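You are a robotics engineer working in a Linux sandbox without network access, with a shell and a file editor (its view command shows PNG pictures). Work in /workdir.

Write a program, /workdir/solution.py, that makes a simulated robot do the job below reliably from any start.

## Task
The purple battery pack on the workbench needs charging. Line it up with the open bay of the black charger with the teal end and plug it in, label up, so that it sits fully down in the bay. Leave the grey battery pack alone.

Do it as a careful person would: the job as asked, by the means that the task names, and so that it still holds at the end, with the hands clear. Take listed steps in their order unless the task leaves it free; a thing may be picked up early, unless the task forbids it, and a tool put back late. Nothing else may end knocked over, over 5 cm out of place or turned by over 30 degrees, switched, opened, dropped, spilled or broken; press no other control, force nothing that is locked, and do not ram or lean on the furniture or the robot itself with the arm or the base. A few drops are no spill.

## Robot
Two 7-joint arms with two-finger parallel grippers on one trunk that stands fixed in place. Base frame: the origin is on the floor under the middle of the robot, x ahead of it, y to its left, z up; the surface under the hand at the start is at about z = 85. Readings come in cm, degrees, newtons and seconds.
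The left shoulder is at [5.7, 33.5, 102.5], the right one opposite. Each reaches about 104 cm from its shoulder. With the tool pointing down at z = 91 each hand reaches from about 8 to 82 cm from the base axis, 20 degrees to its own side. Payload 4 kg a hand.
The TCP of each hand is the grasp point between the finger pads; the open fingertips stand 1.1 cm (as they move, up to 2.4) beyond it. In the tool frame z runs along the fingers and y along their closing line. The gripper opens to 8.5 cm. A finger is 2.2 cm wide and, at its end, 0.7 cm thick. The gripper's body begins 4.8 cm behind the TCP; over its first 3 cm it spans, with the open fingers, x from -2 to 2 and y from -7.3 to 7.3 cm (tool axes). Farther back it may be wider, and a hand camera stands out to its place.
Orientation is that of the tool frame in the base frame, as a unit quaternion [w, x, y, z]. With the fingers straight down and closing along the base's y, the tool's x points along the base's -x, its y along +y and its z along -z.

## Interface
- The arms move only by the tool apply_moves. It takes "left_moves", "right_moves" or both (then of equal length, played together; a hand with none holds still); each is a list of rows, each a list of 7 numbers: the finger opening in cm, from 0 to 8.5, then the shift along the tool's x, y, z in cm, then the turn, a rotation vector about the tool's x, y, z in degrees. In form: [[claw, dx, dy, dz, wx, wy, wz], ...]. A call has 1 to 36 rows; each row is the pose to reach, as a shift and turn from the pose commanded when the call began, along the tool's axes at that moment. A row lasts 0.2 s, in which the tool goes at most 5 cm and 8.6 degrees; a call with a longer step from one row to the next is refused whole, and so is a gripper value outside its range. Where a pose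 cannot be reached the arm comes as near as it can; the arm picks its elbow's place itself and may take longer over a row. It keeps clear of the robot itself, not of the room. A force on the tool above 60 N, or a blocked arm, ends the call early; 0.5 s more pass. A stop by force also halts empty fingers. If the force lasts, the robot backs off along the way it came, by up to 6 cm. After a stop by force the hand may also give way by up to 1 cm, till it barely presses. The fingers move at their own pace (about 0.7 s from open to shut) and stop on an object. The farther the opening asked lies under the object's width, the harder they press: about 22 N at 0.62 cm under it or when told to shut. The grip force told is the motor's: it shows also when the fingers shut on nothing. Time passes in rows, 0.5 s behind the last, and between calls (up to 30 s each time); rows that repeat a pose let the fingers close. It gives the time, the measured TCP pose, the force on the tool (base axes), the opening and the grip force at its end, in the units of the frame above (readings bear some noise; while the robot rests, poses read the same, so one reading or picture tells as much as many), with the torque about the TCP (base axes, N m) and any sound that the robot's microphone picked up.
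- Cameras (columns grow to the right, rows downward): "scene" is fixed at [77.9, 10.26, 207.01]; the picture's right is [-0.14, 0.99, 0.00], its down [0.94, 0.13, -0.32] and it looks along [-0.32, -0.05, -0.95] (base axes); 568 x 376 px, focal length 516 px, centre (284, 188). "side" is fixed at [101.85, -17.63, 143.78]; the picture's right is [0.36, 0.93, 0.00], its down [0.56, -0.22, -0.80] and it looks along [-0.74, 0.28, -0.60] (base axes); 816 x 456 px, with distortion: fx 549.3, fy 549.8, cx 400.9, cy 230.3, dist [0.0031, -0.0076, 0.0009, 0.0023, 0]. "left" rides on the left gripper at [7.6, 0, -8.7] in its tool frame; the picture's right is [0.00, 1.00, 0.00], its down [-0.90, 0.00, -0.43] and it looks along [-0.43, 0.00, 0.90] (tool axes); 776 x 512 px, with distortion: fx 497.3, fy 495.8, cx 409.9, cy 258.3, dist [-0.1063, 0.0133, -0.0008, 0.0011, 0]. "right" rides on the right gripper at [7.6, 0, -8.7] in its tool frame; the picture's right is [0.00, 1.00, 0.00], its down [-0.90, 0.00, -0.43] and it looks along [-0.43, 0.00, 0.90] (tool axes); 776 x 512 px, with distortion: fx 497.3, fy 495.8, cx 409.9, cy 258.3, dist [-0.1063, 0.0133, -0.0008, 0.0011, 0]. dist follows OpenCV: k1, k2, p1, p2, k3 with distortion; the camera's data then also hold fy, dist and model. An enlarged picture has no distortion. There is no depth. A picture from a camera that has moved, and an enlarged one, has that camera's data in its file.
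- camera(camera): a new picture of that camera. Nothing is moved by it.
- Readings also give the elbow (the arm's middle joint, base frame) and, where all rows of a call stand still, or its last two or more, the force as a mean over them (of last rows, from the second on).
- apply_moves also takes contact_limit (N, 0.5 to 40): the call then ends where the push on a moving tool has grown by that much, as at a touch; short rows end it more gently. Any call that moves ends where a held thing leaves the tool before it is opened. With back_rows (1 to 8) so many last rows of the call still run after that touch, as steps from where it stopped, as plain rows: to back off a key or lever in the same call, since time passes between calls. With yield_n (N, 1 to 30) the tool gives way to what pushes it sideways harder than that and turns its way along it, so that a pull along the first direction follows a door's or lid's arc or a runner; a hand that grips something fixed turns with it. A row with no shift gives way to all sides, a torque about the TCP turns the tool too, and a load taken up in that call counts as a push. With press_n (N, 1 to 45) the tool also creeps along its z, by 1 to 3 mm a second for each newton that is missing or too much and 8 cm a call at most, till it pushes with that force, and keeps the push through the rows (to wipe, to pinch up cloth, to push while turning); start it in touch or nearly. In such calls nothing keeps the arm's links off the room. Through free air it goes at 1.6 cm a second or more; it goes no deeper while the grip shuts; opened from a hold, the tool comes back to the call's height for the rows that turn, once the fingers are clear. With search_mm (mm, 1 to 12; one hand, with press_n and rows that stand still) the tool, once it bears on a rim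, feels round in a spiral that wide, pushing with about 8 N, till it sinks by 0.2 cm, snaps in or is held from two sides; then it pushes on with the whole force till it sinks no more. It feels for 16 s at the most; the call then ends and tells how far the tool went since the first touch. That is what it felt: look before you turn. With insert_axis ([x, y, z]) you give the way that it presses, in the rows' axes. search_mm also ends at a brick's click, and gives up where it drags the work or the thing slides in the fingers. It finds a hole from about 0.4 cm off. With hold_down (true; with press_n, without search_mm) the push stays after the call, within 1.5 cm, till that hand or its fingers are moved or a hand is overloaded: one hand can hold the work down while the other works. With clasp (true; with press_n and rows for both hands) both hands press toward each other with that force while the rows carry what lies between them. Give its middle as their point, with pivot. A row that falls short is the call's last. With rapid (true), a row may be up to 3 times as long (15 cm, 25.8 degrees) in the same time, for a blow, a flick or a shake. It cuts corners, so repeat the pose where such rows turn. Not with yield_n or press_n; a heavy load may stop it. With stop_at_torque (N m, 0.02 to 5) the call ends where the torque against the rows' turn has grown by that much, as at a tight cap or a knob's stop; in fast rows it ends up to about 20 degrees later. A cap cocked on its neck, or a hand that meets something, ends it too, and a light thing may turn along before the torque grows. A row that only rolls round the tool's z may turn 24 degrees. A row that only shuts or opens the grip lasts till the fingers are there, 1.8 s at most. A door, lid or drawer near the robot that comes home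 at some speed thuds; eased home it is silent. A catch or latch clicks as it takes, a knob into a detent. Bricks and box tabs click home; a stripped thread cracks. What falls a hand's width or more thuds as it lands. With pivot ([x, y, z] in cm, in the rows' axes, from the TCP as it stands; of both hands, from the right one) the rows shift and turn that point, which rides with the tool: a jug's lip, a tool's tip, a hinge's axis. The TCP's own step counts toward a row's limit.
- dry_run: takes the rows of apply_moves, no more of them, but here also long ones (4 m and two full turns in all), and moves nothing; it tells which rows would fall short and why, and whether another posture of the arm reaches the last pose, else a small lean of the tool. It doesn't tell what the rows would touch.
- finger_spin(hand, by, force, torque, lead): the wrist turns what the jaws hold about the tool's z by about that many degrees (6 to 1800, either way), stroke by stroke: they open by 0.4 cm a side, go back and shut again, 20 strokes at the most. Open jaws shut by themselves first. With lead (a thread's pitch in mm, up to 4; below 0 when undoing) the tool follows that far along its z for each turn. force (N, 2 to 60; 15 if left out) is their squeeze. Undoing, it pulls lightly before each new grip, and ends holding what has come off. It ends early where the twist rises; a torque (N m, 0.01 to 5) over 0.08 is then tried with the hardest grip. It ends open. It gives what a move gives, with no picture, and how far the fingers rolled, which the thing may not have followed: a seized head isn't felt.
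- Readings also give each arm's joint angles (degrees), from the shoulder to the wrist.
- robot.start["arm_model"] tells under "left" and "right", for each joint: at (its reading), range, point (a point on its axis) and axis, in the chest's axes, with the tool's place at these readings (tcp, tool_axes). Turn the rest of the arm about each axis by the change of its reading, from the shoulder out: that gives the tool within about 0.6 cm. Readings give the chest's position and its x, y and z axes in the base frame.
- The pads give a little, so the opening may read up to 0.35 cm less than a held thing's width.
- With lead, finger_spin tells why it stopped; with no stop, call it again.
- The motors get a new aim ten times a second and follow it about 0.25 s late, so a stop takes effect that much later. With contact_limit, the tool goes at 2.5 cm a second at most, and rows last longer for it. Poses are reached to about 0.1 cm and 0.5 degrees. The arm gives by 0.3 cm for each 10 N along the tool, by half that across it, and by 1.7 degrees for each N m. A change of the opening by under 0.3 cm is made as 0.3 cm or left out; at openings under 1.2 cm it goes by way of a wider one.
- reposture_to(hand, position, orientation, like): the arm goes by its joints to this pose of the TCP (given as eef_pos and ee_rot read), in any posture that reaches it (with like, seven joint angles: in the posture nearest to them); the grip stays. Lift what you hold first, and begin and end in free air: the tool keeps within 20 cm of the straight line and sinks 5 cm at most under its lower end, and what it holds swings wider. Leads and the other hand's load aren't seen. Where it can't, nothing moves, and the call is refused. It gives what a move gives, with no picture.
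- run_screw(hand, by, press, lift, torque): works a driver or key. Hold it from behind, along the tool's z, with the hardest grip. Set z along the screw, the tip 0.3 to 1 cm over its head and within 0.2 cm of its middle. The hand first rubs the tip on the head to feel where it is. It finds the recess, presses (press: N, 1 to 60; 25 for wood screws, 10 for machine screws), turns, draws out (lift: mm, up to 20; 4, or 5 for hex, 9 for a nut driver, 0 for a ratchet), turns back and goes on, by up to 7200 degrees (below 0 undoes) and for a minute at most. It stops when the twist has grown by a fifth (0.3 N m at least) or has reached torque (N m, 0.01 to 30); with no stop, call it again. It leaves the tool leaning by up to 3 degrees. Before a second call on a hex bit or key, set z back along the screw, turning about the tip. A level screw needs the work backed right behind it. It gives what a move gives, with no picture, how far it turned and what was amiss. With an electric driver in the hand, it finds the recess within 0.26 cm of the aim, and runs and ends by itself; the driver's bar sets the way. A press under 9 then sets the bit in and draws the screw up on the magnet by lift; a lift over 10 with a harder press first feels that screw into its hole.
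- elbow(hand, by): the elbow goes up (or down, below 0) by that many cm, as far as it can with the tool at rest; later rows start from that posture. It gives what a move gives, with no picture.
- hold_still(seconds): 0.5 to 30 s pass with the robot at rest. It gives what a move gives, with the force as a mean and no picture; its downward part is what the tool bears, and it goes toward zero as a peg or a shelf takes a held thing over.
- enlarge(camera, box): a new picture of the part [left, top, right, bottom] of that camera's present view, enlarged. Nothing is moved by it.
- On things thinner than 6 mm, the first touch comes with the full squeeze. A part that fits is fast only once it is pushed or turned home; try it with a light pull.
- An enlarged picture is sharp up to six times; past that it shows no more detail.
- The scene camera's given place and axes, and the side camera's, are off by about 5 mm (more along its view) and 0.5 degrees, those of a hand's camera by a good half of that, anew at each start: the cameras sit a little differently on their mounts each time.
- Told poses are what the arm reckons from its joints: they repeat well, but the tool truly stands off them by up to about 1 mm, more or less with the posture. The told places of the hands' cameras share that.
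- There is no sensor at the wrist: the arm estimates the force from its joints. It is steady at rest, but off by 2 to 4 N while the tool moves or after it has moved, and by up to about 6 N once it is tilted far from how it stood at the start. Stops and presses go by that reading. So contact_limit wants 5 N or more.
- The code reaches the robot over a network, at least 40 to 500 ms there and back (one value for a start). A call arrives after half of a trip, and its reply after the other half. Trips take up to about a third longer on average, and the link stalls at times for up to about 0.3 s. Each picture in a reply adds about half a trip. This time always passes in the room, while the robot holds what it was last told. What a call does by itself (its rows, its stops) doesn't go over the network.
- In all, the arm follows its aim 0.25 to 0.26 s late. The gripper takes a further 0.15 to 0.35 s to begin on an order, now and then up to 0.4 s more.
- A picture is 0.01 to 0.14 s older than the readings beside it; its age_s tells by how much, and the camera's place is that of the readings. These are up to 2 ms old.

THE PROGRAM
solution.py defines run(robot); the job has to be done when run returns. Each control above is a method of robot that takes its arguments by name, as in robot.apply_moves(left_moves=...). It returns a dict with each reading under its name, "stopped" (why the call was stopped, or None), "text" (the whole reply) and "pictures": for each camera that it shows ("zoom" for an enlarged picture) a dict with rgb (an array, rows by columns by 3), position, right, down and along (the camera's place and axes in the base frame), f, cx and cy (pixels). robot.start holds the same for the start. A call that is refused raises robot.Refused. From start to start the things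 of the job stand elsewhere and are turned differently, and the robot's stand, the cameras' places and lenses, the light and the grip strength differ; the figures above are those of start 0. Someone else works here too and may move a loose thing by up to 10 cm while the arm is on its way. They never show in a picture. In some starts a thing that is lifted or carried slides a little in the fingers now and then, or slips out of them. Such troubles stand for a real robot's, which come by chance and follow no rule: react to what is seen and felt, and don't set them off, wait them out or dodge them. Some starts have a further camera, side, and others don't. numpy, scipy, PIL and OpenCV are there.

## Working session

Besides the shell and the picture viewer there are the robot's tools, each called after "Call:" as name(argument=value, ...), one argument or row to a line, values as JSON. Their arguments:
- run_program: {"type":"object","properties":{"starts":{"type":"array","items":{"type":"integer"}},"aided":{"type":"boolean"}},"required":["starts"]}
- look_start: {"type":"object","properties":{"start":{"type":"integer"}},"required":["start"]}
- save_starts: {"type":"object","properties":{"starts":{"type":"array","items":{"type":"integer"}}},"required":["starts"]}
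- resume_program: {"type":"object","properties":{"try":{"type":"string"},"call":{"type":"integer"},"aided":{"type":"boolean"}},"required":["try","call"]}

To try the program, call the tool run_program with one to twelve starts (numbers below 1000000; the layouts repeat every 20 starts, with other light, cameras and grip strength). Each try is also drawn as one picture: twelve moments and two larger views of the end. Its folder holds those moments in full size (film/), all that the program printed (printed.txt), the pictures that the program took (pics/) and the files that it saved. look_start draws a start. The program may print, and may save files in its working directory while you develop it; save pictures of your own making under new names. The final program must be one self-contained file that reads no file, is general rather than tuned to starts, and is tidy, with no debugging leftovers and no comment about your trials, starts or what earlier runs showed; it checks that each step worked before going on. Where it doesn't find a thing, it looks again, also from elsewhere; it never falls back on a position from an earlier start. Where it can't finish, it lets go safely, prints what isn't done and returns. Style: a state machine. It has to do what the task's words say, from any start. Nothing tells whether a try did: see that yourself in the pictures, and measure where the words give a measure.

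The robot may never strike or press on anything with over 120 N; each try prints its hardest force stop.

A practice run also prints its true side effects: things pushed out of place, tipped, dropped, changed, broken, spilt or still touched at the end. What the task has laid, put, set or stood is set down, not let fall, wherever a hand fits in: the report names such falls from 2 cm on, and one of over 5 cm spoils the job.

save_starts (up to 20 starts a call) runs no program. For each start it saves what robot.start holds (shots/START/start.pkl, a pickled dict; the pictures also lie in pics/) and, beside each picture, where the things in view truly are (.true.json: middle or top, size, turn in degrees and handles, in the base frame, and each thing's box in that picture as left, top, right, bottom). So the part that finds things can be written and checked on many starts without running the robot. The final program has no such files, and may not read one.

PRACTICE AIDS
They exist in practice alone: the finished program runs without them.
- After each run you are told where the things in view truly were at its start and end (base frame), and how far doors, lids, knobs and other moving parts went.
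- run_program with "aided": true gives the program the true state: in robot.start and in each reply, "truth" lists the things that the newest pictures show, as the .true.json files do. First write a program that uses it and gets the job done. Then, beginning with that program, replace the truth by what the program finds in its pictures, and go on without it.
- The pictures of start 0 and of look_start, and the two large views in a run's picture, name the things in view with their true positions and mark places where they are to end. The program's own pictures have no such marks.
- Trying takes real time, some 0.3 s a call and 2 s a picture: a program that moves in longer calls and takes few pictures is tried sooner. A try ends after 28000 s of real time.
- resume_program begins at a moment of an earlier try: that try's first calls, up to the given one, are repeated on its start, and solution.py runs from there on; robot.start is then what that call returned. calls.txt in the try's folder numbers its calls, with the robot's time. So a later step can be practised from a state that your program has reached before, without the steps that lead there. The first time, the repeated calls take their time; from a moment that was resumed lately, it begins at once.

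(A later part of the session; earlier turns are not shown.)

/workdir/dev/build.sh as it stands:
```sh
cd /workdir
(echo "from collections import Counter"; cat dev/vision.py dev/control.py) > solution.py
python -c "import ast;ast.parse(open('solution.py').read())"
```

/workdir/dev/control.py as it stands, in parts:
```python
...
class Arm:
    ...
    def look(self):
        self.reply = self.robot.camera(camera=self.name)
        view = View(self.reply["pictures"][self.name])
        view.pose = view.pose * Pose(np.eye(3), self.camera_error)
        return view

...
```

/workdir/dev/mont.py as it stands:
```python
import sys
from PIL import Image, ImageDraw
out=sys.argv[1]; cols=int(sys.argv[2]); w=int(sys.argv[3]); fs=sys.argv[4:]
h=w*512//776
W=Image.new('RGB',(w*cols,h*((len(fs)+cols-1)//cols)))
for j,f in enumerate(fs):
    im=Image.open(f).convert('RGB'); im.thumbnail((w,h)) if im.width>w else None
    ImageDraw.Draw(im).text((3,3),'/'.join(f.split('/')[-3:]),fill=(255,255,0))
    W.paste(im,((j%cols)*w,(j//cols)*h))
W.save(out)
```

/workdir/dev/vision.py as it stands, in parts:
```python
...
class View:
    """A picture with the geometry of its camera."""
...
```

Call:
run_program(
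  starts=[101,102,104,105,106,107,109,111,112,113,114,116],
)

```text
start 101: the program crashed; ended at 17 s after 8 calls; force stops 0; side effects: none; picture: runs/005_start101/film.png
truly, at the start (base frame, cm): purple battery pack middle [67.0, -0.7, 87.7], turned -1.0 degrees; charger bay top [48.0, -3.0, 88.0], turned 90.0 degrees; battery charger plug middle [35.2, 6.0, 97.0], turned 90.0 degrees; oil jug middle [51.0, -23.0, 90.5], turned -180.0 degrees; new deal batten middle [40.0, -32.0, 86.7], turned 90.0 degrees; disc sander plug middle [35.2, 32.0, 97.0], turned 90.0 degrees; beeswax block middle [58.0, -15.0, 86.1], turned 90.0 degrees; battery charger middle [50.0, -3.0, 87.7], turned 90.0 degrees; battery charger cord middle [38.2, 3.2, 87.4]; hand brush middle [65.5, -30.0, 88.9], turned 90.0 degrees; oil pot middle [54.0, -38.0, 87.5], turned 90.0 degrees; disc sander cord middle [40.1, 29.8, 87.2]; disc sander middle [63.5, 26.6, 97.6], turned 90.0 degrees; sanding disc middle [66.0, 26.0, 99.5], turned to -0.0 degrees (shut 0.0, open 360.0); scouring sponge middle [73.0, -15.0, 86.6]; paint brush middle [74.0, -31.0, 85.8], turned 90.0 degrees
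truly, at the end (base frame, cm): purple battery pack middle [67.0, -0.7, 87.7], turned -1.0 degrees; charger bay top [48.0, -3.0, 88.0], turned 90.0 degrees; battery charger middle [50.0, -3.0, 87.7], turned 90.0 degrees; beeswax block middle [58.0, -15.0, 86.1], turned 90.0 degrees; battery charger plug middle [35.2, 6.0, 97.0], turned 90.0 degrees; battery charger cord middle [38.2, 3.2, 87.4]; oil jug middle [51.0, -23.0, 90.5], turned -180.0 degrees; disc sander plug middle [35.2, 32.0, 97.0], turned 90.0 degrees; scouring sponge middle [73.0, -15.0, 86.6]; hand brush middle [65.5, -30.0, 88.9], turned 90.0 degrees; stirring stick middle [76.0, 6.5, 85.2], turned 90.0 degrees; disc sander middle [63.5, 26.6, 97.6], turned 90.0 degrees; sanding disc middle [66.0, 26.0, 99.5], turned to -0.0 degrees (shut 0.0, open 360.0); grey battery pack middle [83.0, 0.0, 87.7], turned 90.0 degrees; disc sander cord middle [40.1, 29.8, 87.2]; new deal batten middle [40.0, -32.0, 86.7], turned 90.0 degrees
truly, parts that move: sanding disc turns from 0 (shut) to 360 (open) degrees: -0 at the start, -0 to -0 on the way, -0 at the end
Traceback (most recent call last):
  File "solution.py", line 701, in run
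    Job(robot).run()
    ~~~~~~~~~~~~~~^^
  File "solution.py", line 402, in run
    state = state()
  File "solution.py", line 533, in approach
    if abs(arm.wrist_roll(hover) - arm.reading("joint angles")[6]) > 45:
                                   ~~~~~~~~~~~^^^^^^^^^^^^^^^^
  File "solution.py", line 260, in reading
    return self.reply[f"{self.name}_{what}"]
           ~~~~~~~~~~^^^^^^^^^^^^^^^^^^^^^^^
KeyError: 'right_joint angles'

start 102: the program crashed; ended at 14 s after 8 calls; force stops 0; side effects: none; picture: runs/005_start102/film.png
truly, at the start (base frame, cm): purple battery pack middle [65.5, -0.5, 87.7], turned 98.0 degrees; charger bay top [48.0, -3.0, 88.0], turned 90.0 degrees; disc sander plug middle [35.2, 32.0, 97.0], turned 90.0 degrees; battery charger plug middle [35.2, 6.0, 97.0], turned 90.0 degrees; oil jug middle [51.0, -23.0, 90.5], turned -180.0 degrees; disc sander middle [63.5, 26.6, 97.6], turned 90.0 degrees; new deal batten middle [40.0, -32.0, 86.7], turned 90.0 degrees; sanding disc middle [66.0, 26.0, 99.5], turned to -0.0 degrees (shut 0.0, open 360.0); disc sander cord middle [40.1, 29.8, 87.2]; beeswax block middle [58.0, -15.0, 86.1], turned 90.0 degrees; battery charger cord middle [38.2, 3.2, 87.4]; battery charger middle [50.0, -3.0, 87.7], turned 90.0 degrees; hand brush middle [65.5, -30.0, 88.9], turned 90.0 degrees; oil pot middle [54.0, -38.0, 87.5], turned 90.0 degrees; scouring sponge middle [73.0, -15.0, 86.6]; paint brush middle [74.0, -31.0, 85.8], turned 90.0 degrees
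truly, at the end (base frame, cm): purple battery pack middle [65.5, -0.5, 87.7], turned 98.0 degrees; charger bay top [48.0, -3.0, 88.0], turned 90.0 degrees; battery charger middle [50.0, -3.0, 87.7], turned 90.0 degrees; beeswax block middle [58.0, -15.0, 86.1], turned 90.0 degrees; battery charger plug middle [35.2, 6.0, 97.0], turned 90.0 degrees; battery charger cord middle [38.2, 3.2, 87.4]; oil jug middle [51.0, -23.0, 90.5], turned -180.0 degrees; disc sander plug middle [35.2, 32.0, 97.0], turned 90.0 degrees; scouring sponge middle [73.0, -15.0, 86.6]; hand brush middle [65.5, -30.0, 88.9], turned 90.0 degrees; stirring stick middle [76.0, 6.5, 85.2], turned 90.0 degrees; disc sander middle [63.5, 26.6, 97.6], turned 90.0 degrees; sanding disc middle [66.0, 26.0, 99.5], turned to -0.0 degrees (shut 0.0, open 360.0); grey battery pack middle [83.0, 0.0, 87.7], turned 90.0 degrees; disc sander cord middle [40.1, 29.8, 87.2]; new deal batten middle [40.0, -32.0, 86.7], turned 90.0 degrees
truly, parts that move: sanding disc turns from 0 (shut) to 360 (open) degrees: -0 at the start, -0 to -0 on the way, -0 at the end
Traceback (most recent call last):
  File "solution.py", line 701, in run
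    Job(robot).run()
    ~~~~~~~~~~~~~~^^
  File "solution.py", line 402, in run
    state = state()
  File "solution.py", line 533, in approach
    if abs(arm.wrist_roll(hover) - arm.reading("joint angles")[6]) > 45:
                                   ~~~~~~~~~~~^^^^^^^^^^^^^^^^
  File "solution.py", line 260, in reading
    return self.reply[f"{self.name}_{what}"]
           ~~~~~~~~~~^^^^^^^^^^^^^^^^^^^^^^^
KeyError: 'right_joint angles'

start 104: the program crashed; ended at 19 s after 9 calls; force stops 0; side effects: none; picture: runs/005_start104/film.png
truly, at the start (base frame, cm): purple battery pack middle [67.9, -6.3, 87.7], turned 34.0 degrees; charger bay top [48.1, -8.0, 88.0], turned 90.0 degrees; battery charger plug middle [35.2, 1.0, 97.0], turned 90.0 degrees; oil jug middle [51.0, -28.0, 90.5], turned -180.0 degrees; disc sander plug middle [35.2, 27.0, 97.0], turned 90.0 degrees; new deal batten middle [40.0, -37.0, 86.7], turned 90.0 degrees; oil pot middle [54.0, -43.0, 87.5], turned 90.0 degrees; hand brush middle [65.5, -34.9, 88.9], turned 90.0 degrees; beeswax block middle [58.0, -20.0, 86.1], turned 90.0 degrees; battery charger cord middle [38.2, -1.7, 87.4]; disc sander cord middle [40.0, 24.8, 87.2]; disc sander middle [63.5, 21.7, 97.6], turned 90.0 degrees; battery charger middle [50.0, -8.0, 87.7], turned 90.0 degrees; sanding disc middle [66.0, 21.0, 99.5], turned to -0.0 degrees (shut 0.0, open 360.0); paint brush middle [74.0, -36.0, 85.8], turned 90.0 degrees; scouring sponge middle [73.0, -20.0, 86.6]
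truly, at the end (base frame, cm): purple battery pack middle [67.9, -6.3, 87.7], turned 34.0 degrees; charger bay top [48.1, -8.0, 88.0], turned 90.0 degrees; battery charger middle [50.0, -8.0, 87.7], turned 90.0 degrees; beeswax block middle [58.0, -20.0, 86.1], turned 90.0 degrees; battery charger plug middle [35.2, 1.0, 97.0], turned 90.0 degrees; battery charger cord middle [38.2, -1.7, 87.4]; oil jug middle [51.0, -28.0, 90.5], turned -180.0 degrees; disc sander plug middle [35.2, 27.0, 97.0], turned 90.0 degrees; scouring sponge middle [73.0, -20.0, 86.6]; stirring stick middle [76.0, 1.5, 85.2], turned 90.0 degrees; hand brush middle [65.5, -34.9, 88.9], turned 90.0 degrees; disc sander middle [63.5, 21.7, 97.6], turned 90.0 degrees; sanding disc middle [66.0, 21.0, 99.5], turned to -0.0 degrees (shut 0.0, open 360.0); grey battery pack middle [83.0, -5.0, 87.7], turned 90.0 degrees; disc sander cord middle [40.0, 24.8, 87.2]; new deal batten middle [40.0, -37.0, 86.7], turned 90.0 degrees
truly, parts that move: sanding disc turns from 0 (shut) to 360 (open) degrees: -0 at the start, -0 to -0 on the way, -0 at the end
Traceback (most recent call last):
  File "solution.py", line 701, in run
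    Job(robot).run()
    ~~~~~~~~~~~~~~^^
  File "solution.py", line 402, in run
    state = state()
  File "solution.py", line 533, in approach
    if abs(arm.wrist_roll(hover) - arm.reading("joint angles")[6]) > 45:
                                   ~~~~~~~~~~~^^^^^^^^^^^^^^^^
  File "solution.py", line 260, in reading
    return self.reply[f"{self.name}_{what}"]
           ~~~~~~~~~~^^^^^^^^^^^^^^^^^^^^^^^
KeyError: 'right_joint angles'

start 105: the program crashed; ended at 14 s after 8 calls; force stops 0; side effects: none; picture: runs/005_start105/film.png
truly, at the start (base frame, cm): purple battery pack middle [66.5, -0.5, 87.7], turned -30.0 degrees; charger bay top [48.1, -3.0, 88.0], turned 90.0 degrees; battery charger plug middle [35.2, 6.0, 97.0], turned 90.0 degrees; disc sander plug middle [35.2, 32.0, 97.0], turned 90.0 degrees; oil jug middle [51.0, -23.0, 90.5], turned -180.0 degrees; disc sander middle [63.5, 26.7, 97.6], turned 90.0 degrees; disc sander cord middle [40.0, 29.8, 87.2]; sanding disc middle [65.9, 26.0, 99.5], turned to -0.0 degrees (shut 0.0, open 360.0); battery charger cord middle [38.2, 3.3, 87.4]; battery charger middle [50.0, -3.0, 87.7], turned 90.0 degrees; new deal batten middle [40.0, -32.0, 86.7], turned 90.0 degrees; beeswax block middle [58.0, -15.0, 86.1], turned 90.0 degrees; hand brush middle [65.5, -29.9, 88.9], turned 90.0 degrees; oil pot middle [54.0, -38.0, 87.5], turned 90.0 degrees; scouring sponge middle [73.0, -15.0, 86.6]; paint brush middle [74.0, -31.0, 85.8], turned 90.0 degrees
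truly, at the end (base frame, cm): purple battery pack middle [66.5, -0.5, 87.7], turned -30.0 degrees; charger bay top [48.1, -3.0, 88.0], turned 90.0 degrees; battery charger middle [50.0, -3.0, 87.7], turned 90.0 degrees; battery charger plug middle [35.2, 6.0, 97.0], turned 90.0 degrees; beeswax block middle [58.0, -15.0, 86.1], turned 90.0 degrees; battery charger cord middle [38.2, 3.3, 87.4]; disc sander plug middle [35.2, 32.0, 97.0], turned 90.0 degrees; oil jug middle [51.0, -23.0, 90.5], turned -180.0 degrees; scouring sponge middle [73.0, -15.0, 86.6]; hand brush middle [65.5, -29.9, 88.9], turned 90.0 degrees; stirring stick middle [76.0, 6.5, 85.2], turned 90.0 degrees; disc sander middle [63.5, 26.7, 97.6], turned 90.0 degrees; sanding disc middle [65.9, 26.0, 99.5], turned to -0.0 degrees (shut 0.0, open 360.0); grey battery pack middle [83.0, 0.0, 87.7], turned 90.0 degrees; disc sander cord middle [40.0, 29.8, 87.2]; new deal batten middle [40.0, -32.0, 86.7], turned 90.0 degrees
truly, parts that move: sanding disc turns from 0 (shut) to 360 (open) degrees: -0 at the start, -0 to -0 on the way, -0 at the end
Traceback (most recent call last):
  File "solution.py", line 701, in run
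    Job(robot).run()
    ~~~~~~~~~~~~~~^^
  File "solution.py", line 402, in run
    state = state()
  File "solution.py", line 533, in approach
    if abs(arm.wrist_roll(hover) - arm.reading("joint angles")[6]) > 45:
                                   ~~~~~~~~~~~^^^^^^^^^^^^^^^^
  File "solution.py", line 260, in reading
    return self.reply[f"{self.name}_{what}"]
           ~~~~~~~~~~^^^^^^^^^^^^^^^^^^^^^^^
KeyError: 'right_joint angles'

start 106: the program crashed; ended at 16 s after 8 calls; force stops 0; side effects: none; picture: runs/005_start106/film.png
truly, at the start (base frame, cm): purple battery pack middle [61.5, 8.0, 87.7], turned -89.0 degrees; charger bay top [48.0, -3.0, 88.0], turned 90.0 degrees; disc sander plug middle [35.2, 32.0, 97.0], turned 90.0 degrees; battery charger plug middle [35.2, 6.0, 97.0], turned 90.0 degrees; oil jug middle [51.0, -23.0, 90.5], turned -180.0 degrees; disc sander middle [63.5, 26.6, 97.6], turned 90.0 degrees; disc sander cord middle [40.1, 29.8, 87.2]; new deal batten middle [40.0, -32.0, 86.7], turned 90.0 degrees; sanding disc middle [66.0, 26.0, 99.5], turned to -0.0 degrees (shut 0.0, open 360.0); battery charger middle [50.0, -3.0, 87.7], turned 90.0 degrees; beeswax block middle [58.0, -15.0, 86.1], turned 90.0 degrees; battery charger cord middle [38.2, 3.2, 87.4]; hand brush middle [65.5, -30.0, 88.9], turned 90.0 degrees; oil pot middle [54.0, -38.0, 87.5], turned 90.0 degrees; scouring sponge middle [73.0, -15.0, 86.6]; paint brush middle [74.0, -31.0, 85.8], turned 90.0 degrees
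truly, at the end (base frame, cm): purple battery pack middle [61.5, 8.0, 87.7], turned -89.0 degrees; charger bay top [48.0, -3.0, 88.0], turned 90.0 degrees; battery charger middle [50.0, -3.0, 87.7], turned 90.0 degrees; beeswax block middle [58.0, -15.0, 86.1], turned 90.0 degrees; oil jug middle [51.0, -23.0, 90.5], turned -180.0 degrees; battery charger plug middle [35.2, 6.0, 97.0], turned 90.0 degrees; battery charger cord middle [38.2, 3.2, 87.4]; scouring sponge middle [73.0, -15.0, 86.6]; hand brush middle [65.5, -30.0, 88.9], turned 90.0 degrees; stirring stick middle [76.0, 6.5, 85.2], turned 90.0 degrees; grey battery pack middle [83.0, 0.0, 87.7], turned 90.0 degrees; disc sander middle [63.5, 26.6, 97.6], turned 90.0 degrees; sanding disc middle [66.0, 26.0, 99.5], turned to -0.0 degrees (shut 0.0, open 360.0); new deal batten middle [40.0, -32.0, 86.7], turned 90.0 degrees; paint brush middle [74.0, -31.0, 85.8], turned 90.0 degrees; oil pot middle [54.0, -38.0, 87.5], turned 90.0 degrees
truly, parts that move: sanding disc turns from 0 (shut) to 360 (open) degrees: -0 at the start, -0 to -0 on the way, -0 at the end
Traceback (most recent call last):
  File "solution.py", line 701, in run
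    Job(robot).run()
    ~~~~~~~~~~~~~~^^
  File "solution.py", line 402, in run
    state = state()
  File "solution.py", line 533, in approach
    if abs(arm.wrist_roll(hover) - arm.reading("joint angles")[6]) > 45:
                                   ~~~~~~~~~~~^^^^^^^^^^^^^^^^
  File "solution.py", line 260, in reading
    return self.reply[f"{self.name}_{what}"]
           ~~~~~~~~~~^^^^^^^^^^^^^^^^^^^^^^^
KeyError: 'left_joint angles'

start 107: the program crashed; ended at 12 s after 8 calls; force stops 0; side effects: none; picture: runs/005_start107/film.png
truly, at the start (base frame, cm): purple battery pack middle [62.7, -0.4, 87.7], turned -63.0 degrees; charger bay top [43.0, 2.0, 88.0], turned 90.0 degrees; oil jug middle [46.0, -18.0, 90.5], turned -180.0 degrees; battery charger plug middle [30.2, 11.0, 97.0], turned 90.0 degrees; disc sander plug middle [30.2, 37.0, 97.0], turned 90.0 degrees; sanding disc middle [60.9, 31.0, 99.5], turned to -0.0 degrees (shut 0.0, open 360.0); disc sander middle [58.5, 31.7, 97.6], turned 90.0 degrees; new deal batten middle [35.0, -27.0, 86.7], turned 90.0 degrees; hand brush middle [60.5, -24.9, 88.9], turned 90.0 degrees; beeswax block middle [53.0, -10.0, 86.1], turned 90.0 degrees; oil pot middle [49.0, -33.0, 87.5], turned 90.0 degrees; disc sander cord middle [35.0, 34.8, 87.2]; battery charger middle [45.0, 2.0, 87.7], turned 90.0 degrees; battery charger cord middle [33.2, 8.3, 87.4]; scouring sponge middle [68.0, -10.0, 86.6]; paint brush middle [69.0, -26.0, 85.8], turned 90.0 degrees
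truly, at the end (base frame, cm): purple battery pack middle [62.7, -0.4, 87.7], turned -63.0 degrees; charger bay top [43.0, 2.0, 88.0], turned 90.0 degrees; battery charger middle [45.0, 2.0, 87.7], turned 90.0 degrees; beeswax block middle [53.0, -10.0, 86.1], turned 90.0 degrees; battery charger plug middle [30.2, 11.0, 97.0], turned 90.0 degrees; battery charger cord middle [33.2, 8.3, 87.4]; oil jug middle [46.0, -18.0, 90.5], turned -180.0 degrees; disc sander plug middle [30.2, 37.0, 97.0], turned 90.0 degrees; scouring sponge middle [68.0, -10.0, 86.6]; stirring stick middle [71.0, 11.5, 85.2], turned 90.0 degrees; hand brush middle [60.5, -24.9, 88.9], turned 90.0 degrees; disc sander middle [58.5, 31.7, 97.6], turned 90.0 degrees; sanding disc middle [60.9, 31.0, 99.5], turned to -0.0 degrees (shut 0.0, open 360.0); grey battery pack middle [78.0, 5.0, 87.7], turned 90.0 degrees; disc sander cord middle [35.0, 34.8, 87.2]; new deal batten middle [35.0, -27.0, 86.7], turned 90.0 degrees
truly, parts that move: sanding disc turns from 0 (shut) to 360 (open) degrees: -0 at the start, -0 to -0 on the way, -0 at the end
Traceback (most recent call last):
  File "solution.py", line 701, in run
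    Job(robot).run()
    ~~~~~~~~~~~~~~^^
  File "solution.py", line 402, in run
    state = state()
  File "solution.py", line 533, in approach
    if abs(arm.wrist_roll(hover) - arm.reading("joint angles")[6]) > 45:
                                   ~~~~~~~~~~~^^^^^^^^^^^^^^^^
  File "solution.py", line 260, in reading
    return self.reply[f"{self.name}_{what}"]
           ~~~~~~~~~~^^^^^^^^^^^^^^^^^^^^^^^
KeyError: 'right_joint angles'

start 109: the program crashed; ended at 14 s after 8 calls; force stops 0; side effects: none; picture: runs/005_start109/film.png
truly, at the start (base frame, cm): purple battery pack middle [65.0, -2.9, 87.7], turned -92.0 degrees; charger bay top [48.1, -3.0, 88.0], turned 90.0 degrees; battery charger plug middle [35.2, 6.0, 97.0], turned 90.0 degrees; oil jug middle [51.0, -23.0, 90.5], turned -180.0 degrees; disc sander plug middle [35.2, 32.0, 97.0], turned 90.0 degrees; new deal batten middle [40.0, -32.0, 86.7], turned 90.0 degrees; battery charger cord middle [38.2, 3.3, 87.4]; battery charger middle [50.0, -3.0, 87.7], turned 90.0 degrees; beeswax block middle [58.0, -15.0, 86.1], turned 90.0 degrees; disc sander cord middle [40.0, 29.8, 87.2]; hand brush middle [65.5, -29.9, 88.9], turned 90.0 degrees; oil pot middle [54.0, -38.0, 87.5], turned 90.0 degrees; disc sander middle [63.5, 26.7, 97.6], turned 90.0 degrees; sanding disc middle [65.9, 26.0, 99.5], turned to -0.0 degrees (shut 0.0, open 360.0); scouring sponge middle [73.0, -15.0, 86.6]
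truly, at the end (base frame, cm): purple battery pack middle [65.0, -2.9, 87.7], turned -92.0 degrees; charger bay top [48.1, -3.0, 88.0], turned 90.0 degrees; battery charger middle [50.0, -3.0, 87.7], turned 90.0 degrees; beeswax block middle [58.0, -15.0, 86.1], turned 90.0 degrees; battery charger plug middle [35.2, 6.0, 97.0], turned 90.0 degrees; battery charger cord middle [38.2, 3.3, 87.4]; disc sander plug middle [35.2, 32.0, 97.0], turned 90.0 degrees; oil jug middle [51.0, -23.0, 90.5], turned -180.0 degrees; scouring sponge middle [73.0, -15.0, 86.6]; hand brush middle [65.5, -29.9, 88.9], turned 90.0 degrees; stirring stick middle [76.0, 6.5, 85.2], turned 90.0 degrees; disc sander middle [63.5, 26.7, 97.6], turned 90.0 degrees; sanding disc middle [65.9, 26.0, 99.5], turned to -0.0 degrees (shut 0.0, open 360.0); grey battery pack middle [83.0, 0.0, 87.7], turned 90.0 degrees; disc sander cord middle [40.0, 29.8, 87.2]; new deal batten middle [40.0, -32.0, 86.7], turned 90.0 degrees
truly, parts that move: sanding disc turns from 0 (shut) to 360 (open) degrees: -0 at the start, -0 to -0 on the way, -0 at the end
Traceback (most recent call last):
  File "solution.py", line 701, in run
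    Job(robot).run()
    ~~~~~~~~~~~~~~^^
  File "solution.py", line 402, in run
    state = state()
  File "solution.py", line 533, in approach
    if abs(arm.wrist_roll(hover) - arm.reading("joint angles")[6]) > 45:
                                   ~~~~~~~~~~~^^^^^^^^^^^^^^^^
  File "solution.py", line 260, in reading
    return self.reply[f"{self.name}_{what}"]
           ~~~~~~~~~~^^^^^^^^^^^^^^^^^^^^^^^
KeyError: 'right_joint angles'

start 111: the program crashed; ended at 14 s after 8 calls; force stops 0; side effects: none; picture: runs/005_start111/film.png
truly, at the start (base frame, cm): purple battery pack middle [66.3, -1.5, 87.7], turned -166.0 degrees; charger bay top [48.1, -3.0, 88.0], turned 90.0 degrees; battery charger plug middle [35.2, 6.0, 97.0], turned 90.0 degrees; oil jug middle [51.0, -23.0, 90.5], turned -180.0 degrees; disc sander plug middle [35.2, 32.0, 97.0], turned 90.0 degrees; battery charger cord middle [38.2, 3.3, 87.4]; disc sander middle [63.5, 26.7, 97.6], turned 90.0 degrees; sanding disc middle [65.9, 26.0, 99.5], turned to -0.0 degrees (shut 0.0, open 360.0); new deal batten middle [40.0, -32.0, 86.7], turned 90.0 degrees; battery charger middle [50.0, -3.0, 87.7], turned 90.0 degrees; disc sander cord middle [40.0, 29.8, 87.2]; beeswax block middle [58.0, -15.0, 86.1], turned 90.0 degrees; hand brush middle [65.5, -29.9, 88.9], turned 90.0 degrees; oil pot middle [54.0, -38.0, 87.5], turned 90.0 degrees; scouring sponge middle [73.0, -15.0, 86.6]; stirring stick middle [76.0, 6.5, 85.2], turned 90.0 degrees
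truly, at the end (base frame, cm): purple battery pack middle [66.3, -1.5, 87.7], turned -166.0 degrees; charger bay top [48.1, -3.0, 88.0], turned 90.0 degrees; battery charger middle [50.0, -3.0, 87.7], turned 90.0 degrees; beeswax block middle [58.0, -15.0, 86.1], turned 90.0 degrees; battery charger plug middle [35.2, 6.0, 97.0], turned 90.0 degrees; oil jug middle [51.0, -23.0, 90.5], turned -180.0 degrees; disc sander plug middle [35.2, 32.0, 97.0], turned 90.0 degrees; battery charger cord middle [38.2, 3.3, 87.4]; scouring sponge middle [73.0, -15.0, 86.6]; hand brush middle [65.5, -29.9, 88.9], turned 90.0 degrees; stirring stick middle [76.0, 6.5, 85.2], turned 90.0 degrees; grey battery pack middle [83.0, 0.0, 87.7], turned 90.0 degrees; disc sander middle [63.5, 26.7, 97.6], turned 90.0 degrees; sanding disc middle [65.9, 26.0, 99.5], turned to -0.0 degrees (shut 0.0, open 360.0); disc sander cord middle [40.0, 29.8, 87.2]; paint brush middle [74.0, -31.0, 85.8], turned 90.0 degrees
truly, parts that move: sanding disc turns from 0 (shut) to 360 (open) degrees: -0 at the start, -0 to -0 on the way, -0 at the end
Traceback (most recent call last):
  File "solution.py", line 701, in run
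    Job(robot).run()
    ~~~~~~~~~~~~~~^^
  File "solution.py", line 402, in run
    state = state()
  File "solution.py", line 533, in approach
    if abs(arm.wrist_roll(hover) - arm.reading("joint angles")[6]) > 45:
                                   ~~~~~~~~~~~^^^^^^^^^^^^^^^^
  File "solution.py", line 260, in reading
    return self.reply[f"{self.name}_{what}"]
           ~~~~~~~~~~^^^^^^^^^^^^^^^^^^^^^^^
KeyError: 'right_joint angles'

start 112: the program crashed; ended at 15 s after 8 calls; force stops 0; side effects: none; picture: runs/005_start112/film.png
truly, at the start (base frame, cm): purple battery pack middle [65.9, -3.8, 87.7], turned -48.0 degrees; charger bay top [48.0, -3.0, 88.0], turned 90.0 degrees; oil jug middle [51.0, -23.0, 90.5], turned -180.0 degrees; battery charger plug middle [35.2, 6.0, 97.0], turned 90.0 degrees; new deal batten middle [40.0, -32.0, 86.7], turned 90.0 degrees; battery charger middle [50.0, -3.0, 87.7], turned 90.0 degrees; disc sander plug middle [35.2, 32.0, 97.0], turned 90.0 degrees; beeswax block middle [58.0, -15.0, 86.1], turned 90.0 degrees; battery charger cord middle [38.2, 3.2, 87.4]; hand brush middle [65.5, -30.0, 88.9], turned 90.0 degrees; oil pot middle [54.0, -38.0, 87.5], turned 90.0 degrees; disc sander cord middle [40.1, 29.8, 87.2]; disc sander middle [63.5, 26.6, 97.6], turned 90.0 degrees; scouring sponge middle [73.0, -15.0, 86.6]; sanding disc middle [66.0, 26.0, 99.5], turned to -0.0 degrees (shut 0.0, open 360.0); paint brush middle [74.0, -31.0, 85.8], turned 90.0 degrees
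truly, at the end (base frame, cm): purple battery pack middle [65.9, -3.8, 87.7], turned -48.0 degrees; charger bay top [48.0, -3.0, 88.0], turned 90.0 degrees; battery charger middle [50.0, -3.0, 87.7], turned 90.0 degrees; beeswax block middle [58.0, -15.0, 86.1], turned 90.0 degrees; battery charger plug middle [35.2, 6.0, 97.0], turned 90.0 degrees; disc sander plug middle [35.2, 32.0, 97.0], turned 90.0 degrees; battery charger cord middle [38.2, 3.2, 87.4]; oil jug middle [51.0, -23.0, 90.5], turned -180.0 degrees; scouring sponge middle [73.0, -15.0, 86.6]; stirring stick middle [76.0, 6.5, 85.2], turned 90.0 degrees; hand brush middle [65.5, -30.0, 88.9], turned 90.0 degrees; disc sander middle [63.5, 26.6, 97.6], turned 90.0 degrees; sanding disc middle [66.0, 26.0, 99.5], turned to -0.0 degrees (shut 0.0, open 360.0); grey battery pack middle [83.0, 0.0, 87.7], turned 90.0 degrees; disc sander cord middle [40.1, 29.8, 87.2]; new deal batten middle [40.0, -32.0, 86.7], turned 90.0 degrees
truly, parts that move: sanding disc turns from 0 (shut) to 360 (open) degrees: -0 at the start, -0 to -0 on the way, -0 at the end
Traceback (most recent call last):
  File "solution.py", line 701, in run
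    Job(robot).run()
    ~~~~~~~~~~~~~~^^
  File "solution.py", line 402, in run
    state = state()
  File "solution.py", line 533, in approach
    if abs(arm.wrist_roll(hover) - arm.reading("joint angles")[6]) > 45:
                                   ~~~~~~~~~~~^^^^^^^^^^^^^^^^
  File "solution.py", line 260, in reading
    return self.reply[f"{self.name}_{what}"]
           ~~~~~~~~~~^^^^^^^^^^^^^^^^^^^^^^^
KeyError: 'right_joint angles'

start 113: the program crashed; ended at 14 s after 8 calls; force stops 0; side effects: none; picture: runs/005_start113/film.png
truly, at the start (base frame, cm): purple battery pack middle [64.0, -1.3, 87.7], turned 176.0 degrees; charger bay top [48.0, -3.0, 88.0], turned 90.0 degrees; disc sander plug middle [35.2, 32.0, 97.0], turned 90.0 degrees; battery charger plug middle [35.2, 6.0, 97.0], turned 90.0 degrees; disc sander middle [63.5, 26.6, 97.6], turned 90.0 degrees; disc sander cord middle [40.1, 29.8, 87.2]; sanding disc middle [66.0, 26.0, 99.5], turned to -0.0 degrees (shut 0.0, open 360.0); battery charger cord middle [38.2, 3.2, 87.4]; oil jug middle [51.0, -23.0, 90.5], turned -180.0 degrees; battery charger middle [50.0, -3.0, 87.7], turned 90.0 degrees; new deal batten middle [40.0, -32.0, 86.7], turned 90.0 degrees; beeswax block middle [58.0, -15.0, 86.1], turned 90.0 degrees; hand brush middle [65.5, -30.0, 88.9], turned 90.0 degrees; oil pot middle [54.0, -38.0, 87.5], turned 90.0 degrees
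truly, at the end (base frame, cm): purple battery pack middle [64.0, -1.3, 87.7], turned 176.0 degrees; charger bay top [48.0, -3.0, 88.0], turned 90.0 degrees; battery charger middle [50.0, -3.0, 87.7], turned 90.0 degrees; beeswax block middle [58.0, -15.0, 86.1], turned 90.0 degrees; battery charger plug middle [35.2, 6.0, 97.0], turned 90.0 degrees; battery charger cord middle [38.2, 3.2, 87.4]; disc sander plug middle [35.2, 32.0, 97.0], turned 90.0 degrees; oil jug middle [51.0, -23.0, 90.5], turned -180.0 degrees; scouring sponge middle [73.0, -15.0, 86.6]; hand brush middle [65.5, -30.0, 88.9], turned 90.0 degrees; stirring stick middle [76.0, 6.5, 85.2], turned 90.0 degrees; disc sander middle [63.5, 26.6, 97.6], turned 90.0 degrees; sanding disc middle [66.0, 26.0, 99.5], turned to -0.0 degrees (shut 0.0, open 360.0); grey battery pack middle [83.0, 0.0, 87.7], turned 90.0 degrees; disc sander cord middle [40.1, 29.8, 87.2]; new deal batten middle [40.0, -32.0, 86.7], turned 90.0 degrees
truly, parts that move: sanding disc turns from 0 (shut) to 360 (open) degrees: -0 at the start, -0 to -0 on the way, -0 at the end
Traceback (most recent call last):
  File "solution.py", line 701, in run
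    Job(robot).run()
    ~~~~~~~~~~~~~~^^
  File "solution.py", line 402, in run
    state = state()
  File "solution.py", line 533, in approach
    if abs(arm.wrist_roll(hover) - arm.reading("joint angles")[6]) > 45:
                                   ~~~~~~~~~~~^^^^^^^^^^^^^^^^
  File "solution.py", line 260, in reading
    return self.reply[f"{self.name}_{what}"]
           ~~~~~~~~~~^^^^^^^^^^^^^^^^^^^^^^^
KeyError: 'right_joint angles'

start 114: the program crashed; ended at 15 s after 8 calls; force stops 0; side effects: none; picture: runs/005_start114/film.png
truly, at the start (base frame, cm): purple battery pack middle [71.1, -9.0, 87.7], turned 150.0 degrees; charger bay top [48.0, -8.0, 88.0], turned 90.0 degrees; battery charger plug middle [35.2, 1.0, 97.0], turned 90.0 degrees; disc sander plug middle [35.2, 27.0, 97.0], turned 90.0 degrees; disc sander middle [63.5, 21.6, 97.6], turned 90.0 degrees; disc sander cord middle [40.1, 24.8, 87.2]; sanding disc middle [66.0, 21.0, 99.5], turned to -0.0 degrees (shut 0.0, open 360.0); battery charger cord middle [38.2, -1.8, 87.4]; battery charger middle [50.0, -8.0, 87.7], turned 90.0 degrees; oil jug middle [51.0, -28.0, 90.5], turned -180.0 degrees; new deal batten middle [40.0, -37.0, 86.7], turned 90.0 degrees; beeswax block middle [58.0, -20.0, 86.1], turned 90.0 degrees; stirring stick middle [76.0, 1.5, 85.2], turned 90.0 degrees; oil pot middle [54.0, -43.0, 87.5], turned 90.0 degrees; hand brush middle [65.5, -35.0, 88.9], turned 90.0 degrees
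truly, at the end (base frame, cm): purple battery pack middle [71.1, -9.0, 87.7], turned 150.0 degrees; charger bay top [48.0, -8.0, 88.0], turned 90.0 degrees; battery charger middle [50.0, -8.0, 87.7], turned 90.0 degrees; beeswax block middle [58.0, -20.0, 86.1], turned 90.0 degrees; battery charger plug middle [35.2, 1.0, 97.0], turned 90.0 degrees; battery charger cord middle [38.2, -1.8, 87.4]; oil jug middle [51.0, -28.0, 90.5], turned -180.0 degrees; disc sander plug middle [35.2, 27.0, 97.0], turned 90.0 degrees; scouring sponge middle [73.0, -20.0, 86.6]; hand brush middle [65.5, -35.0, 88.9], turned 90.0 degrees; stirring stick middle [76.0, 1.5, 85.2], turned 90.0 degrees; disc sander middle [63.5, 21.6, 97.6], turned 90.0 degrees; sanding disc middle [66.0, 21.0, 99.5], turned to -0.0 degrees (shut 0.0, open 360.0); grey battery pack middle [83.0, -5.0, 87.7], turned 90.0 degrees; disc sander cord middle [40.1, 24.8, 87.2]; new deal batten middle [40.0, -37.0, 86.7], turned 90.0 degrees
truly, parts that move: sanding disc turns from 0 (shut) to 360 (open) degrees: -0 at the start, -0 to -0 on the way, -0 at the end
Traceback (most recent call last):
  File "solution.py", line 701, in run
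    Job(robot).run()
    ~~~~~~~~~~~~~~^^
  File "solution.py", line 402, in run
    state = state()
  File "solution.py", line 533, in approach
    if abs(arm.wrist_roll(hover) - arm.reading("joint angles")[6]) > 45:
                                   ~~~~~~~~~~~^^^^^^^^^^^^^^^^
  File "solution.py", line 260, in reading
    return self.reply[f"{self.name}_{what}"]
           ~~~~~~~~~~^^^^^^^^^^^^^^^^^^^^^^^
KeyError: 'right_joint angles'

start 116: the program crashed; ended at 15 s after 8 calls; force stops 0; side effects: none; picture: runs/005_start116/film.png
truly, at the start (base frame, cm): purple battery pack middle [50.8, 8.3, 87.7], turned 94.0 degrees; charger bay top [48.0, -3.0, 88.0], turned 90.0 degrees; battery charger plug middle [35.2, 6.0, 97.0], turned 90.0 degrees; disc sander plug middle [35.2, 32.0, 97.0], turned 90.0 degrees; oil jug middle [51.0, -23.0, 90.5], turned -180.0 degrees; battery charger middle [50.0, -3.0, 87.7], turned 90.0 degrees; disc sander middle [63.5, 26.6, 97.6], turned 90.0 degrees; beeswax block middle [58.0, -15.0, 86.1], turned 90.0 degrees; disc sander cord middle [40.1, 29.8, 87.2]; battery charger cord middle [38.2, 3.2, 87.4]; sanding disc middle [66.0, 26.0, 99.5], turned to -0.0 degrees (shut 0.0, open 360.0); new deal batten middle [40.0, -32.0, 86.7], turned 90.0 degrees; hand brush middle [65.5, -30.0, 88.9], turned 90.0 degrees; oil pot middle [54.0, -38.0, 87.5], turned 90.0 degrees; scouring sponge middle [73.0, -15.0, 86.6]; paint brush middle [74.0, -31.0, 85.8], turned 90.0 degrees
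truly, at the end (base frame, cm): purple battery pack middle [50.8, 8.3, 87.7], turned 94.0 degrees; charger bay top [48.0, -3.0, 88.0], turned 90.0 degrees; battery charger middle [50.0, -3.0, 87.7], turned 90.0 degrees; beeswax block middle [58.0, -15.0, 86.1], turned 90.0 degrees; battery charger plug middle [35.2, 6.0, 97.0], turned 90.0 degrees; battery charger cord middle [38.2, 3.2, 87.4]; disc sander plug middle [35.2, 32.0, 97.0], turned 90.0 degrees; oil jug middle [51.0, -23.0, 90.5], turned -180.0 degrees; scouring sponge middle [73.0, -15.0, 86.6]; hand brush middle [65.5, -30.0, 88.9], turned 90.0 degrees; stirring stick middle [76.0, 6.5, 85.2], turned 90.0 degrees; disc sander middle [63.5, 26.6, 97.6], turned 90.0 degrees; sanding disc middle [66.0, 26.0, 99.5], turned to -0.0 degrees (shut 0.0, open 360.0); grey battery pack middle [83.0, 0.0, 87.7], turned 90.0 degrees; disc sander cord middle [40.1, 29.8, 87.2]; new deal batten middle [40.0, -32.0, 86.7], turned 90.0 degrees
truly, parts that move: sanding disc turns from 0 (shut) to 360 (open) degrees: -0 at the start, -0 to -0 on the way, -0 at the end
Traceback (most recent call last):
  File "solution.py", line 701, in run
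    Job(robot).run()
    ~~~~~~~~~~~~~~^^
  File "solution.py", line 402, in run
    state = state()
  File "solution.py", line 533, in approach
    if abs(arm.wrist_roll(hover) - arm.reading("joint angles")[6]) > 45:
                                   ~~~~~~~~~~~^^^^^^^^^^^^^^^^
  File "solution.py", line 260, in reading
    return self.reply[f"{self.name}_{what}"]
           ~~~~~~~~~~^^^^^^^^^^^^^^^^^^^^^^^
KeyError: 'right_joint angles'
```

```bash
cd /workdir && python - <<'E'
s=open('dev/control.py').read()
s=s.replace('''        self.reply = self.robot.camera(camera=self.name)
        view = View(self.reply["pictures"][self.name])
''','''        view = View(self.robot.camera(camera=self.name)["pictures"][self.name])
''')
open('dev/control.py','w').write(s)
E
sh dev/build.sh
```

```text
(no output)
```

Call:
run_program(
  starts=[114],
)

```text
start 114: the program ran to its end; ended at 94 s after 75 calls; force stops 0; side effects: none; picture: runs/006_start114/film.png
truly, at the start (base frame, cm): purple battery pack middle [71.1, -9.0, 87.7], turned 150.0 degrees; charger bay top [48.0, -8.0, 88.0], turned 90.0 degrees; battery charger plug middle [35.2, 1.0, 97.0], turned 90.0 degrees; disc sander plug middle [35.2, 27.0, 97.0], turned 90.0 degrees; disc sander middle [63.5, 21.6, 97.6], turned 90.0 degrees; disc sander cord middle [40.1, 24.8, 87.2]; sanding disc middle [66.0, 21.0, 99.5], turned to -0.0 degrees (shut 0.0, open 360.0); battery charger cord middle [38.2, -1.8, 87.4]; battery charger middle [50.0, -8.0, 87.7], turned 90.0 degrees; oil jug middle [51.0, -28.0, 90.5], turned -180.0 degrees; new deal batten middle [40.0, -37.0, 86.7], turned 90.0 degrees; beeswax block middle [58.0, -20.0, 86.1], turned 90.0 degrees; stirring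 stick middle [76.0, 1.5, 85.2], turned 90.0 degrees; oil pot middle [54.0, -43.0, 87.5], turned 90.0 degrees; hand brush middle [65.5, -35.0, 88.9], turned 90.0 degrees
truly, at the end (base frame, cm): purple battery pack middle [71.1, -9.0, 87.7], turned 150.0 degrees; charger bay top [48.0, -8.0, 88.0], turned 90.0 degrees; disc sander plug middle [35.2, 27.0, 97.0], turned 90.0 degrees; new deal batten middle [40.0, -37.0, 86.7], turned 90.0 degrees; oil jug middle [51.0, -28.0, 90.5], turned -180.0 degrees; disc sander cord middle [40.1, 24.8, 87.2]; disc sander middle [63.5, 21.6, 97.6], turned 90.0 degrees; sanding disc middle [66.0, 21.0, 99.5], turned to -0.0 degrees (shut 0.0, open 360.0); oil pot middle [54.0, -43.0, 87.5], turned 90.0 degrees; battery charger plug middle [35.2, 1.0, 97.0], turned 90.0 degrees; hand brush middle [65.5, -35.0, 88.9], turned 90.0 degrees; beeswax block middle [58.0, -20.0, 86.1], turned 90.0 degrees; battery charger middle [50.0, -8.0, 87.7], turned 90.0 degrees
truly, parts that move: sanding disc turns from 0 (shut) to 360 (open) degrees: -0 at the start, -0 to -0 on the way, -0 at the end; moisture meter key slides from 0 (shut) to 2 (open) mm: -0 at the start, -0 to -0 on the way, -0 at the end
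Not done: the purple pack is not seated in the charger.
```

```bash
cd /workdir && cut -c1-260 runs/006_start114/debug.txt | head -90
```

```text
State: survey
    1.0 right [37.93, -25.96, 119.28] -0.0 8.51 [0.0, 0.1, -0.1] [-49.3, 11.8, -77.3, 75.5, 11.7, 101.6, 154.7] None []
    3.0 right [36.04, -33.99, 120.49] -35.0 8.51 [0.1, 0.5, -0.7] [-69.9, 1.5, -68.5, 76.8, 1.4, 102.5, 146.7] None []
    4.6 left [44.47, 11.74, 116.52] 0.1 8.51 [-0.7, 0.6, 1.9] [12.6, 19.7, -26.3, 62.6, 8.7, 99.4, 143.9] None []
    7.2 left [36.02, 33.99, 120.49] 35.0 8.51 [0.0, -0.2, 1.9] [-12.6, -0.6, -10.5, 78.0, 0.1, 102.6, 147.1] None []
    pack [70.83 -8.99 90.68] [-0.  -0.  60.5] charger [54.86 -8.38 90.47] [-0.   0.   0.1]
State: plan
    grip ('right', 180, 10) 1.5
State: sight_charger
    13.0 right [48.02, -8.42, 110.44] -179.7 8.51 [0.7, -0.4, 2.1] [10.0, 28.5, -37.0, 63.7, 16.4, 92.9, -42.4] None []
    14.6 right [54.11, -8.51, 101.91] 179.9 8.51 [-0.6, 0.1, 1.5] [9.6, 37.3, -35.1, 64.9, 20.8, 83.7, -41.4] None []
    charger [55.4  -8.2  90.31] [ 0.  -0.   0.1]
State: approach
    18.2 right [48.73, -8.2, 102.48] -119.4 8.51 [0.3, -0.3, 0.4] [-8.4, 30.2, -56.1, 85.1, 23.1, 68.0, 11.8] None []
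    20.4 right [66.22, -9.15, 97.07] -119.4 8.51 [0.3, 0.7, -0.3] [1.0, 51.9, -47.6, 53.0, 31.8, 77.9, 23.9] None []
    23.3 right [70.62, -9.4, 94.09] -119.4 8.51 [-1.0, 0.7, 0.6] [3.8, 58.6, -45.5, 42.4, 33.1, 80.0, 28.4] None []
    pack [71.52 -8.65 90.43] [ 0.1  0.2 60.3]
    24.7 right [71.28, -9.03, 93.86] -120.0 8.51 [-0.7, 1.3, -0.3] [4.7, 59.9, -45.2, 39.5, 32.9, 81.0, 28.8] None []
    pack [71.51 -8.66 90.43] [ 0.3  0.3 60.3]
State: grasp
    27.5 right [71.33, -9.05, 89.36] -120.0 8.51 [-0.6, -0.2, 1.1] [3.9, 62.0, -44.2, 44.0, 33.2, 75.6, 27.9] None []
    between None
    28.8 right [71.28, -8.99, 93.85] -119.9 8.51 [0.2, 0.0, 0.1] [4.4, 59.9, -46.0, 40.1, 33.6, 80.7, 28.4] None []
State: plan
    grip ('right', 180, 10) 0.0
State: approach
    29.8 right [71.27, -9.02, 93.81] -119.6 8.51 [0.2, 0.0, 0.1] [4.8, 60.1, -45.8, 39.4, 33.8, 81.3, 28.9] None []
    pack [71.52 -8.66 90.44] [ 0.1  0.2 60.3]
State: grasp
    32.6 right [71.33, -9.09, 89.35] -119.6 8.51 [-0.7, -0.3, 1.4] [3.6, 61.8, -44.8, 44.8, 34.2, 75.1, 27.7] None []
    between None
    33.9 right [71.24, -8.95, 93.85] -119.5 8.51 [0.4, -1.0, -0.1] [5.1, 59.9, -44.8, 39.4, 32.9, 81.2, 29.2] None []
State: plan
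    grip ('right', 180, 10) 0.0
State: approach
    34.9 right [71.31, -9.06, 93.86] -120.1 8.51 [0.2, -0.9, 0.0] [5.0, 59.8, -44.7, 39.5, 32.8, 81.1, 28.7] None []
    pack [71.54 -8.65 90.41] [ 0.   0.3 60.3]
State: grasp
    37.9 right [71.34, -9.02, 89.29] -119.6 8.51 [0.2, -0.5, 0.7] [3.3, 62.2, -45.6, 44.6, 34.4, 75.2, 27.7] None []
    between None
    39.3 right [71.29, -9.03, 93.86] -120.0 8.51 [1.3, -0.7, 0.5] [5.0, 60.0, -45.3, 39.2, 33.4, 81.4, 28.6] None []
State: plan
    grip ('right', 180, 10) 0.0
State: approach
    40.2 right [71.37, -8.99, 93.8] -120.0 8.51 [1.2, -0.7, 0.3] [5.1, 60.1, -45.2, 39.0, 33.4, 81.4, 28.7] None []
    pack [71.5  -8.68 90.43] [ 0.1  0.2 60.3]
State: grasp
    43.0 right [71.29, -9.08, 89.38] -119.5 8.51 [0.6, -1.2, 1.3] [3.7, 61.7, -44.4, 44.9, 33.7, 75.0, 27.9] None []
    between None
    44.4 right [71.37, -8.98, 93.78] -120.1 8.51 [-0.4, 0.4, 0.0] [5.1, 59.7, -44.3, 39.6, 32.4, 80.7, 28.8] None []
State: plan
    grip ('right', 180, 10) 0.0
State: approach
    45.4 right [71.27, -9.05, 93.82] -119.6 8.51 [0.4, 0.2, -0.2] [4.9, 59.6, -44.4, 39.9, 32.4, 80.6, 29.2] None []
    pack [71.54 -8.66 90.4 ] [ 0.2  0.3 60.3]
State: grasp
    48.1 right [71.28, -9.04, 89.33] -119.6 8.51 [-0.2, -0.9, 1.0] [3.4, 62.0, -45.3, 44.6, 34.4, 75.3, 27.6] None []
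    between None
    49.5 right [71.31, -9.01, 93.82] -119.6 8.51 [0.8, -1.3, 0.7] [5.0, 60.2, -45.3, 38.9, 33.1, 81.5, 29.3] None []
State: plan
    grip ('right', 180, 10) 0.0
State: approach
    50.5 right [71.32, -9.02, 93.81] -119.6 8.51 [0.6, -1.3, 0.8] [5.0, 60.2, -45.3, 38.9, 33.1, 81.6, 29.3] None []
    pack [71.51 -8.68 90.43] [-0.1  0.3 60.3]
State: grasp
    53.3 right [71.34, -9.08, 89.34] -120.1 8.51 [1.1, -0.9, 1.0] [3.7, 61.4, -44.1, 45.5, 33.8, 74.3, 27.2] None []
    between None
    54.6 right [71.36, -9.01, 93.83] -119.6 8.51 [0.3, -0.1, 0.2] [5.3, 60.2, -44.3, 38.5, 32.2, 81.7, 29.7] None []
State: plan
    grip ('right', 180, 10) 0.0
State: approach
    55.6 right [71.36, -9.02, 93.83] -119.6 8.51 [0.3, 0.0, 0.2] [5.3, 60.1, -44.3, 38.5, 32.2, 81.7, 29.7] None []
    pack [71.52 -8.67 90.43] [-0.   0.2 60.2]
State: grasp
    58.4 right [71.23, -9.12, 89.34] -119.6 8.51 [0.3, 0.1, 0.9] [3.1, 61.7, -45.4, 45.5, 34.4, 74.6, 27.5] None []
    between None
    59.8 right [71.37, -8.92, 93.83] -119.6 8.51 [-0.3, -0.3, 0.3] [5.3, 60.5, -45.2, 38.1, 33.1, 82.1, 29.4] None []
State: plan
    grip ('right', 180, 10) 0.0
State: approach
    60.8 right [71.3, -9.04, 93.86] -119.9 8.51 [-0.3, 0.7, 0.5] [5.1, 60.0, -45.0, 39.0, 33.2, 81.5, 28.8] None []
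    pack [71.52 -8.65 90.43] [-0.   0.4 60.3]
State: grasp
    63.6 right [71.36, -9.04, 89.29] -119.9 8.51 [0.0, -0.4, 0.9] [3.9, 61.8, -44.0, 44.5, 33.6, 75.1, 27.6] None []
    between None
    65.0 right [71.24, -9.03, 93.97] -119.9 8.51 [0.1, -0.4, -0.4] [4.6, 60.0, -46.5, 39.7, 34.4, 81.3, 28.3] None []
State: plan
    grip ('right', 180, 10) 0.0
State: approach
    66.0 right [71.35, -9.01, 93.74] -119.9 8.51 [0.0, -0.3, 0.5] [4.4, 60.4, -46.7, 39.4, 34.2, 81.3, 28.5] None []
```

```bash
cd /workdir && ls runs/006_start114/pics | head -24; python dev/mont.py /tmp/m.png 2 776 $(ls runs/006_start114/pics/0[12]*_right.png | sed -n '3,4p')
```

```text
000_left.json
000_left.png
000_right.json
000_right.png
000_scene.json
000_scene.png
000_side.json
000_side.png
006_scene.json
006_scene.png
010_right.json
010_right.png
016_right.json
016_right.png
018_right.json
018_right.png
020_right.json
020_right.png
024_right.json
024_right.png
026_right.json
026_right.png
030_right.json
030_right.png
```

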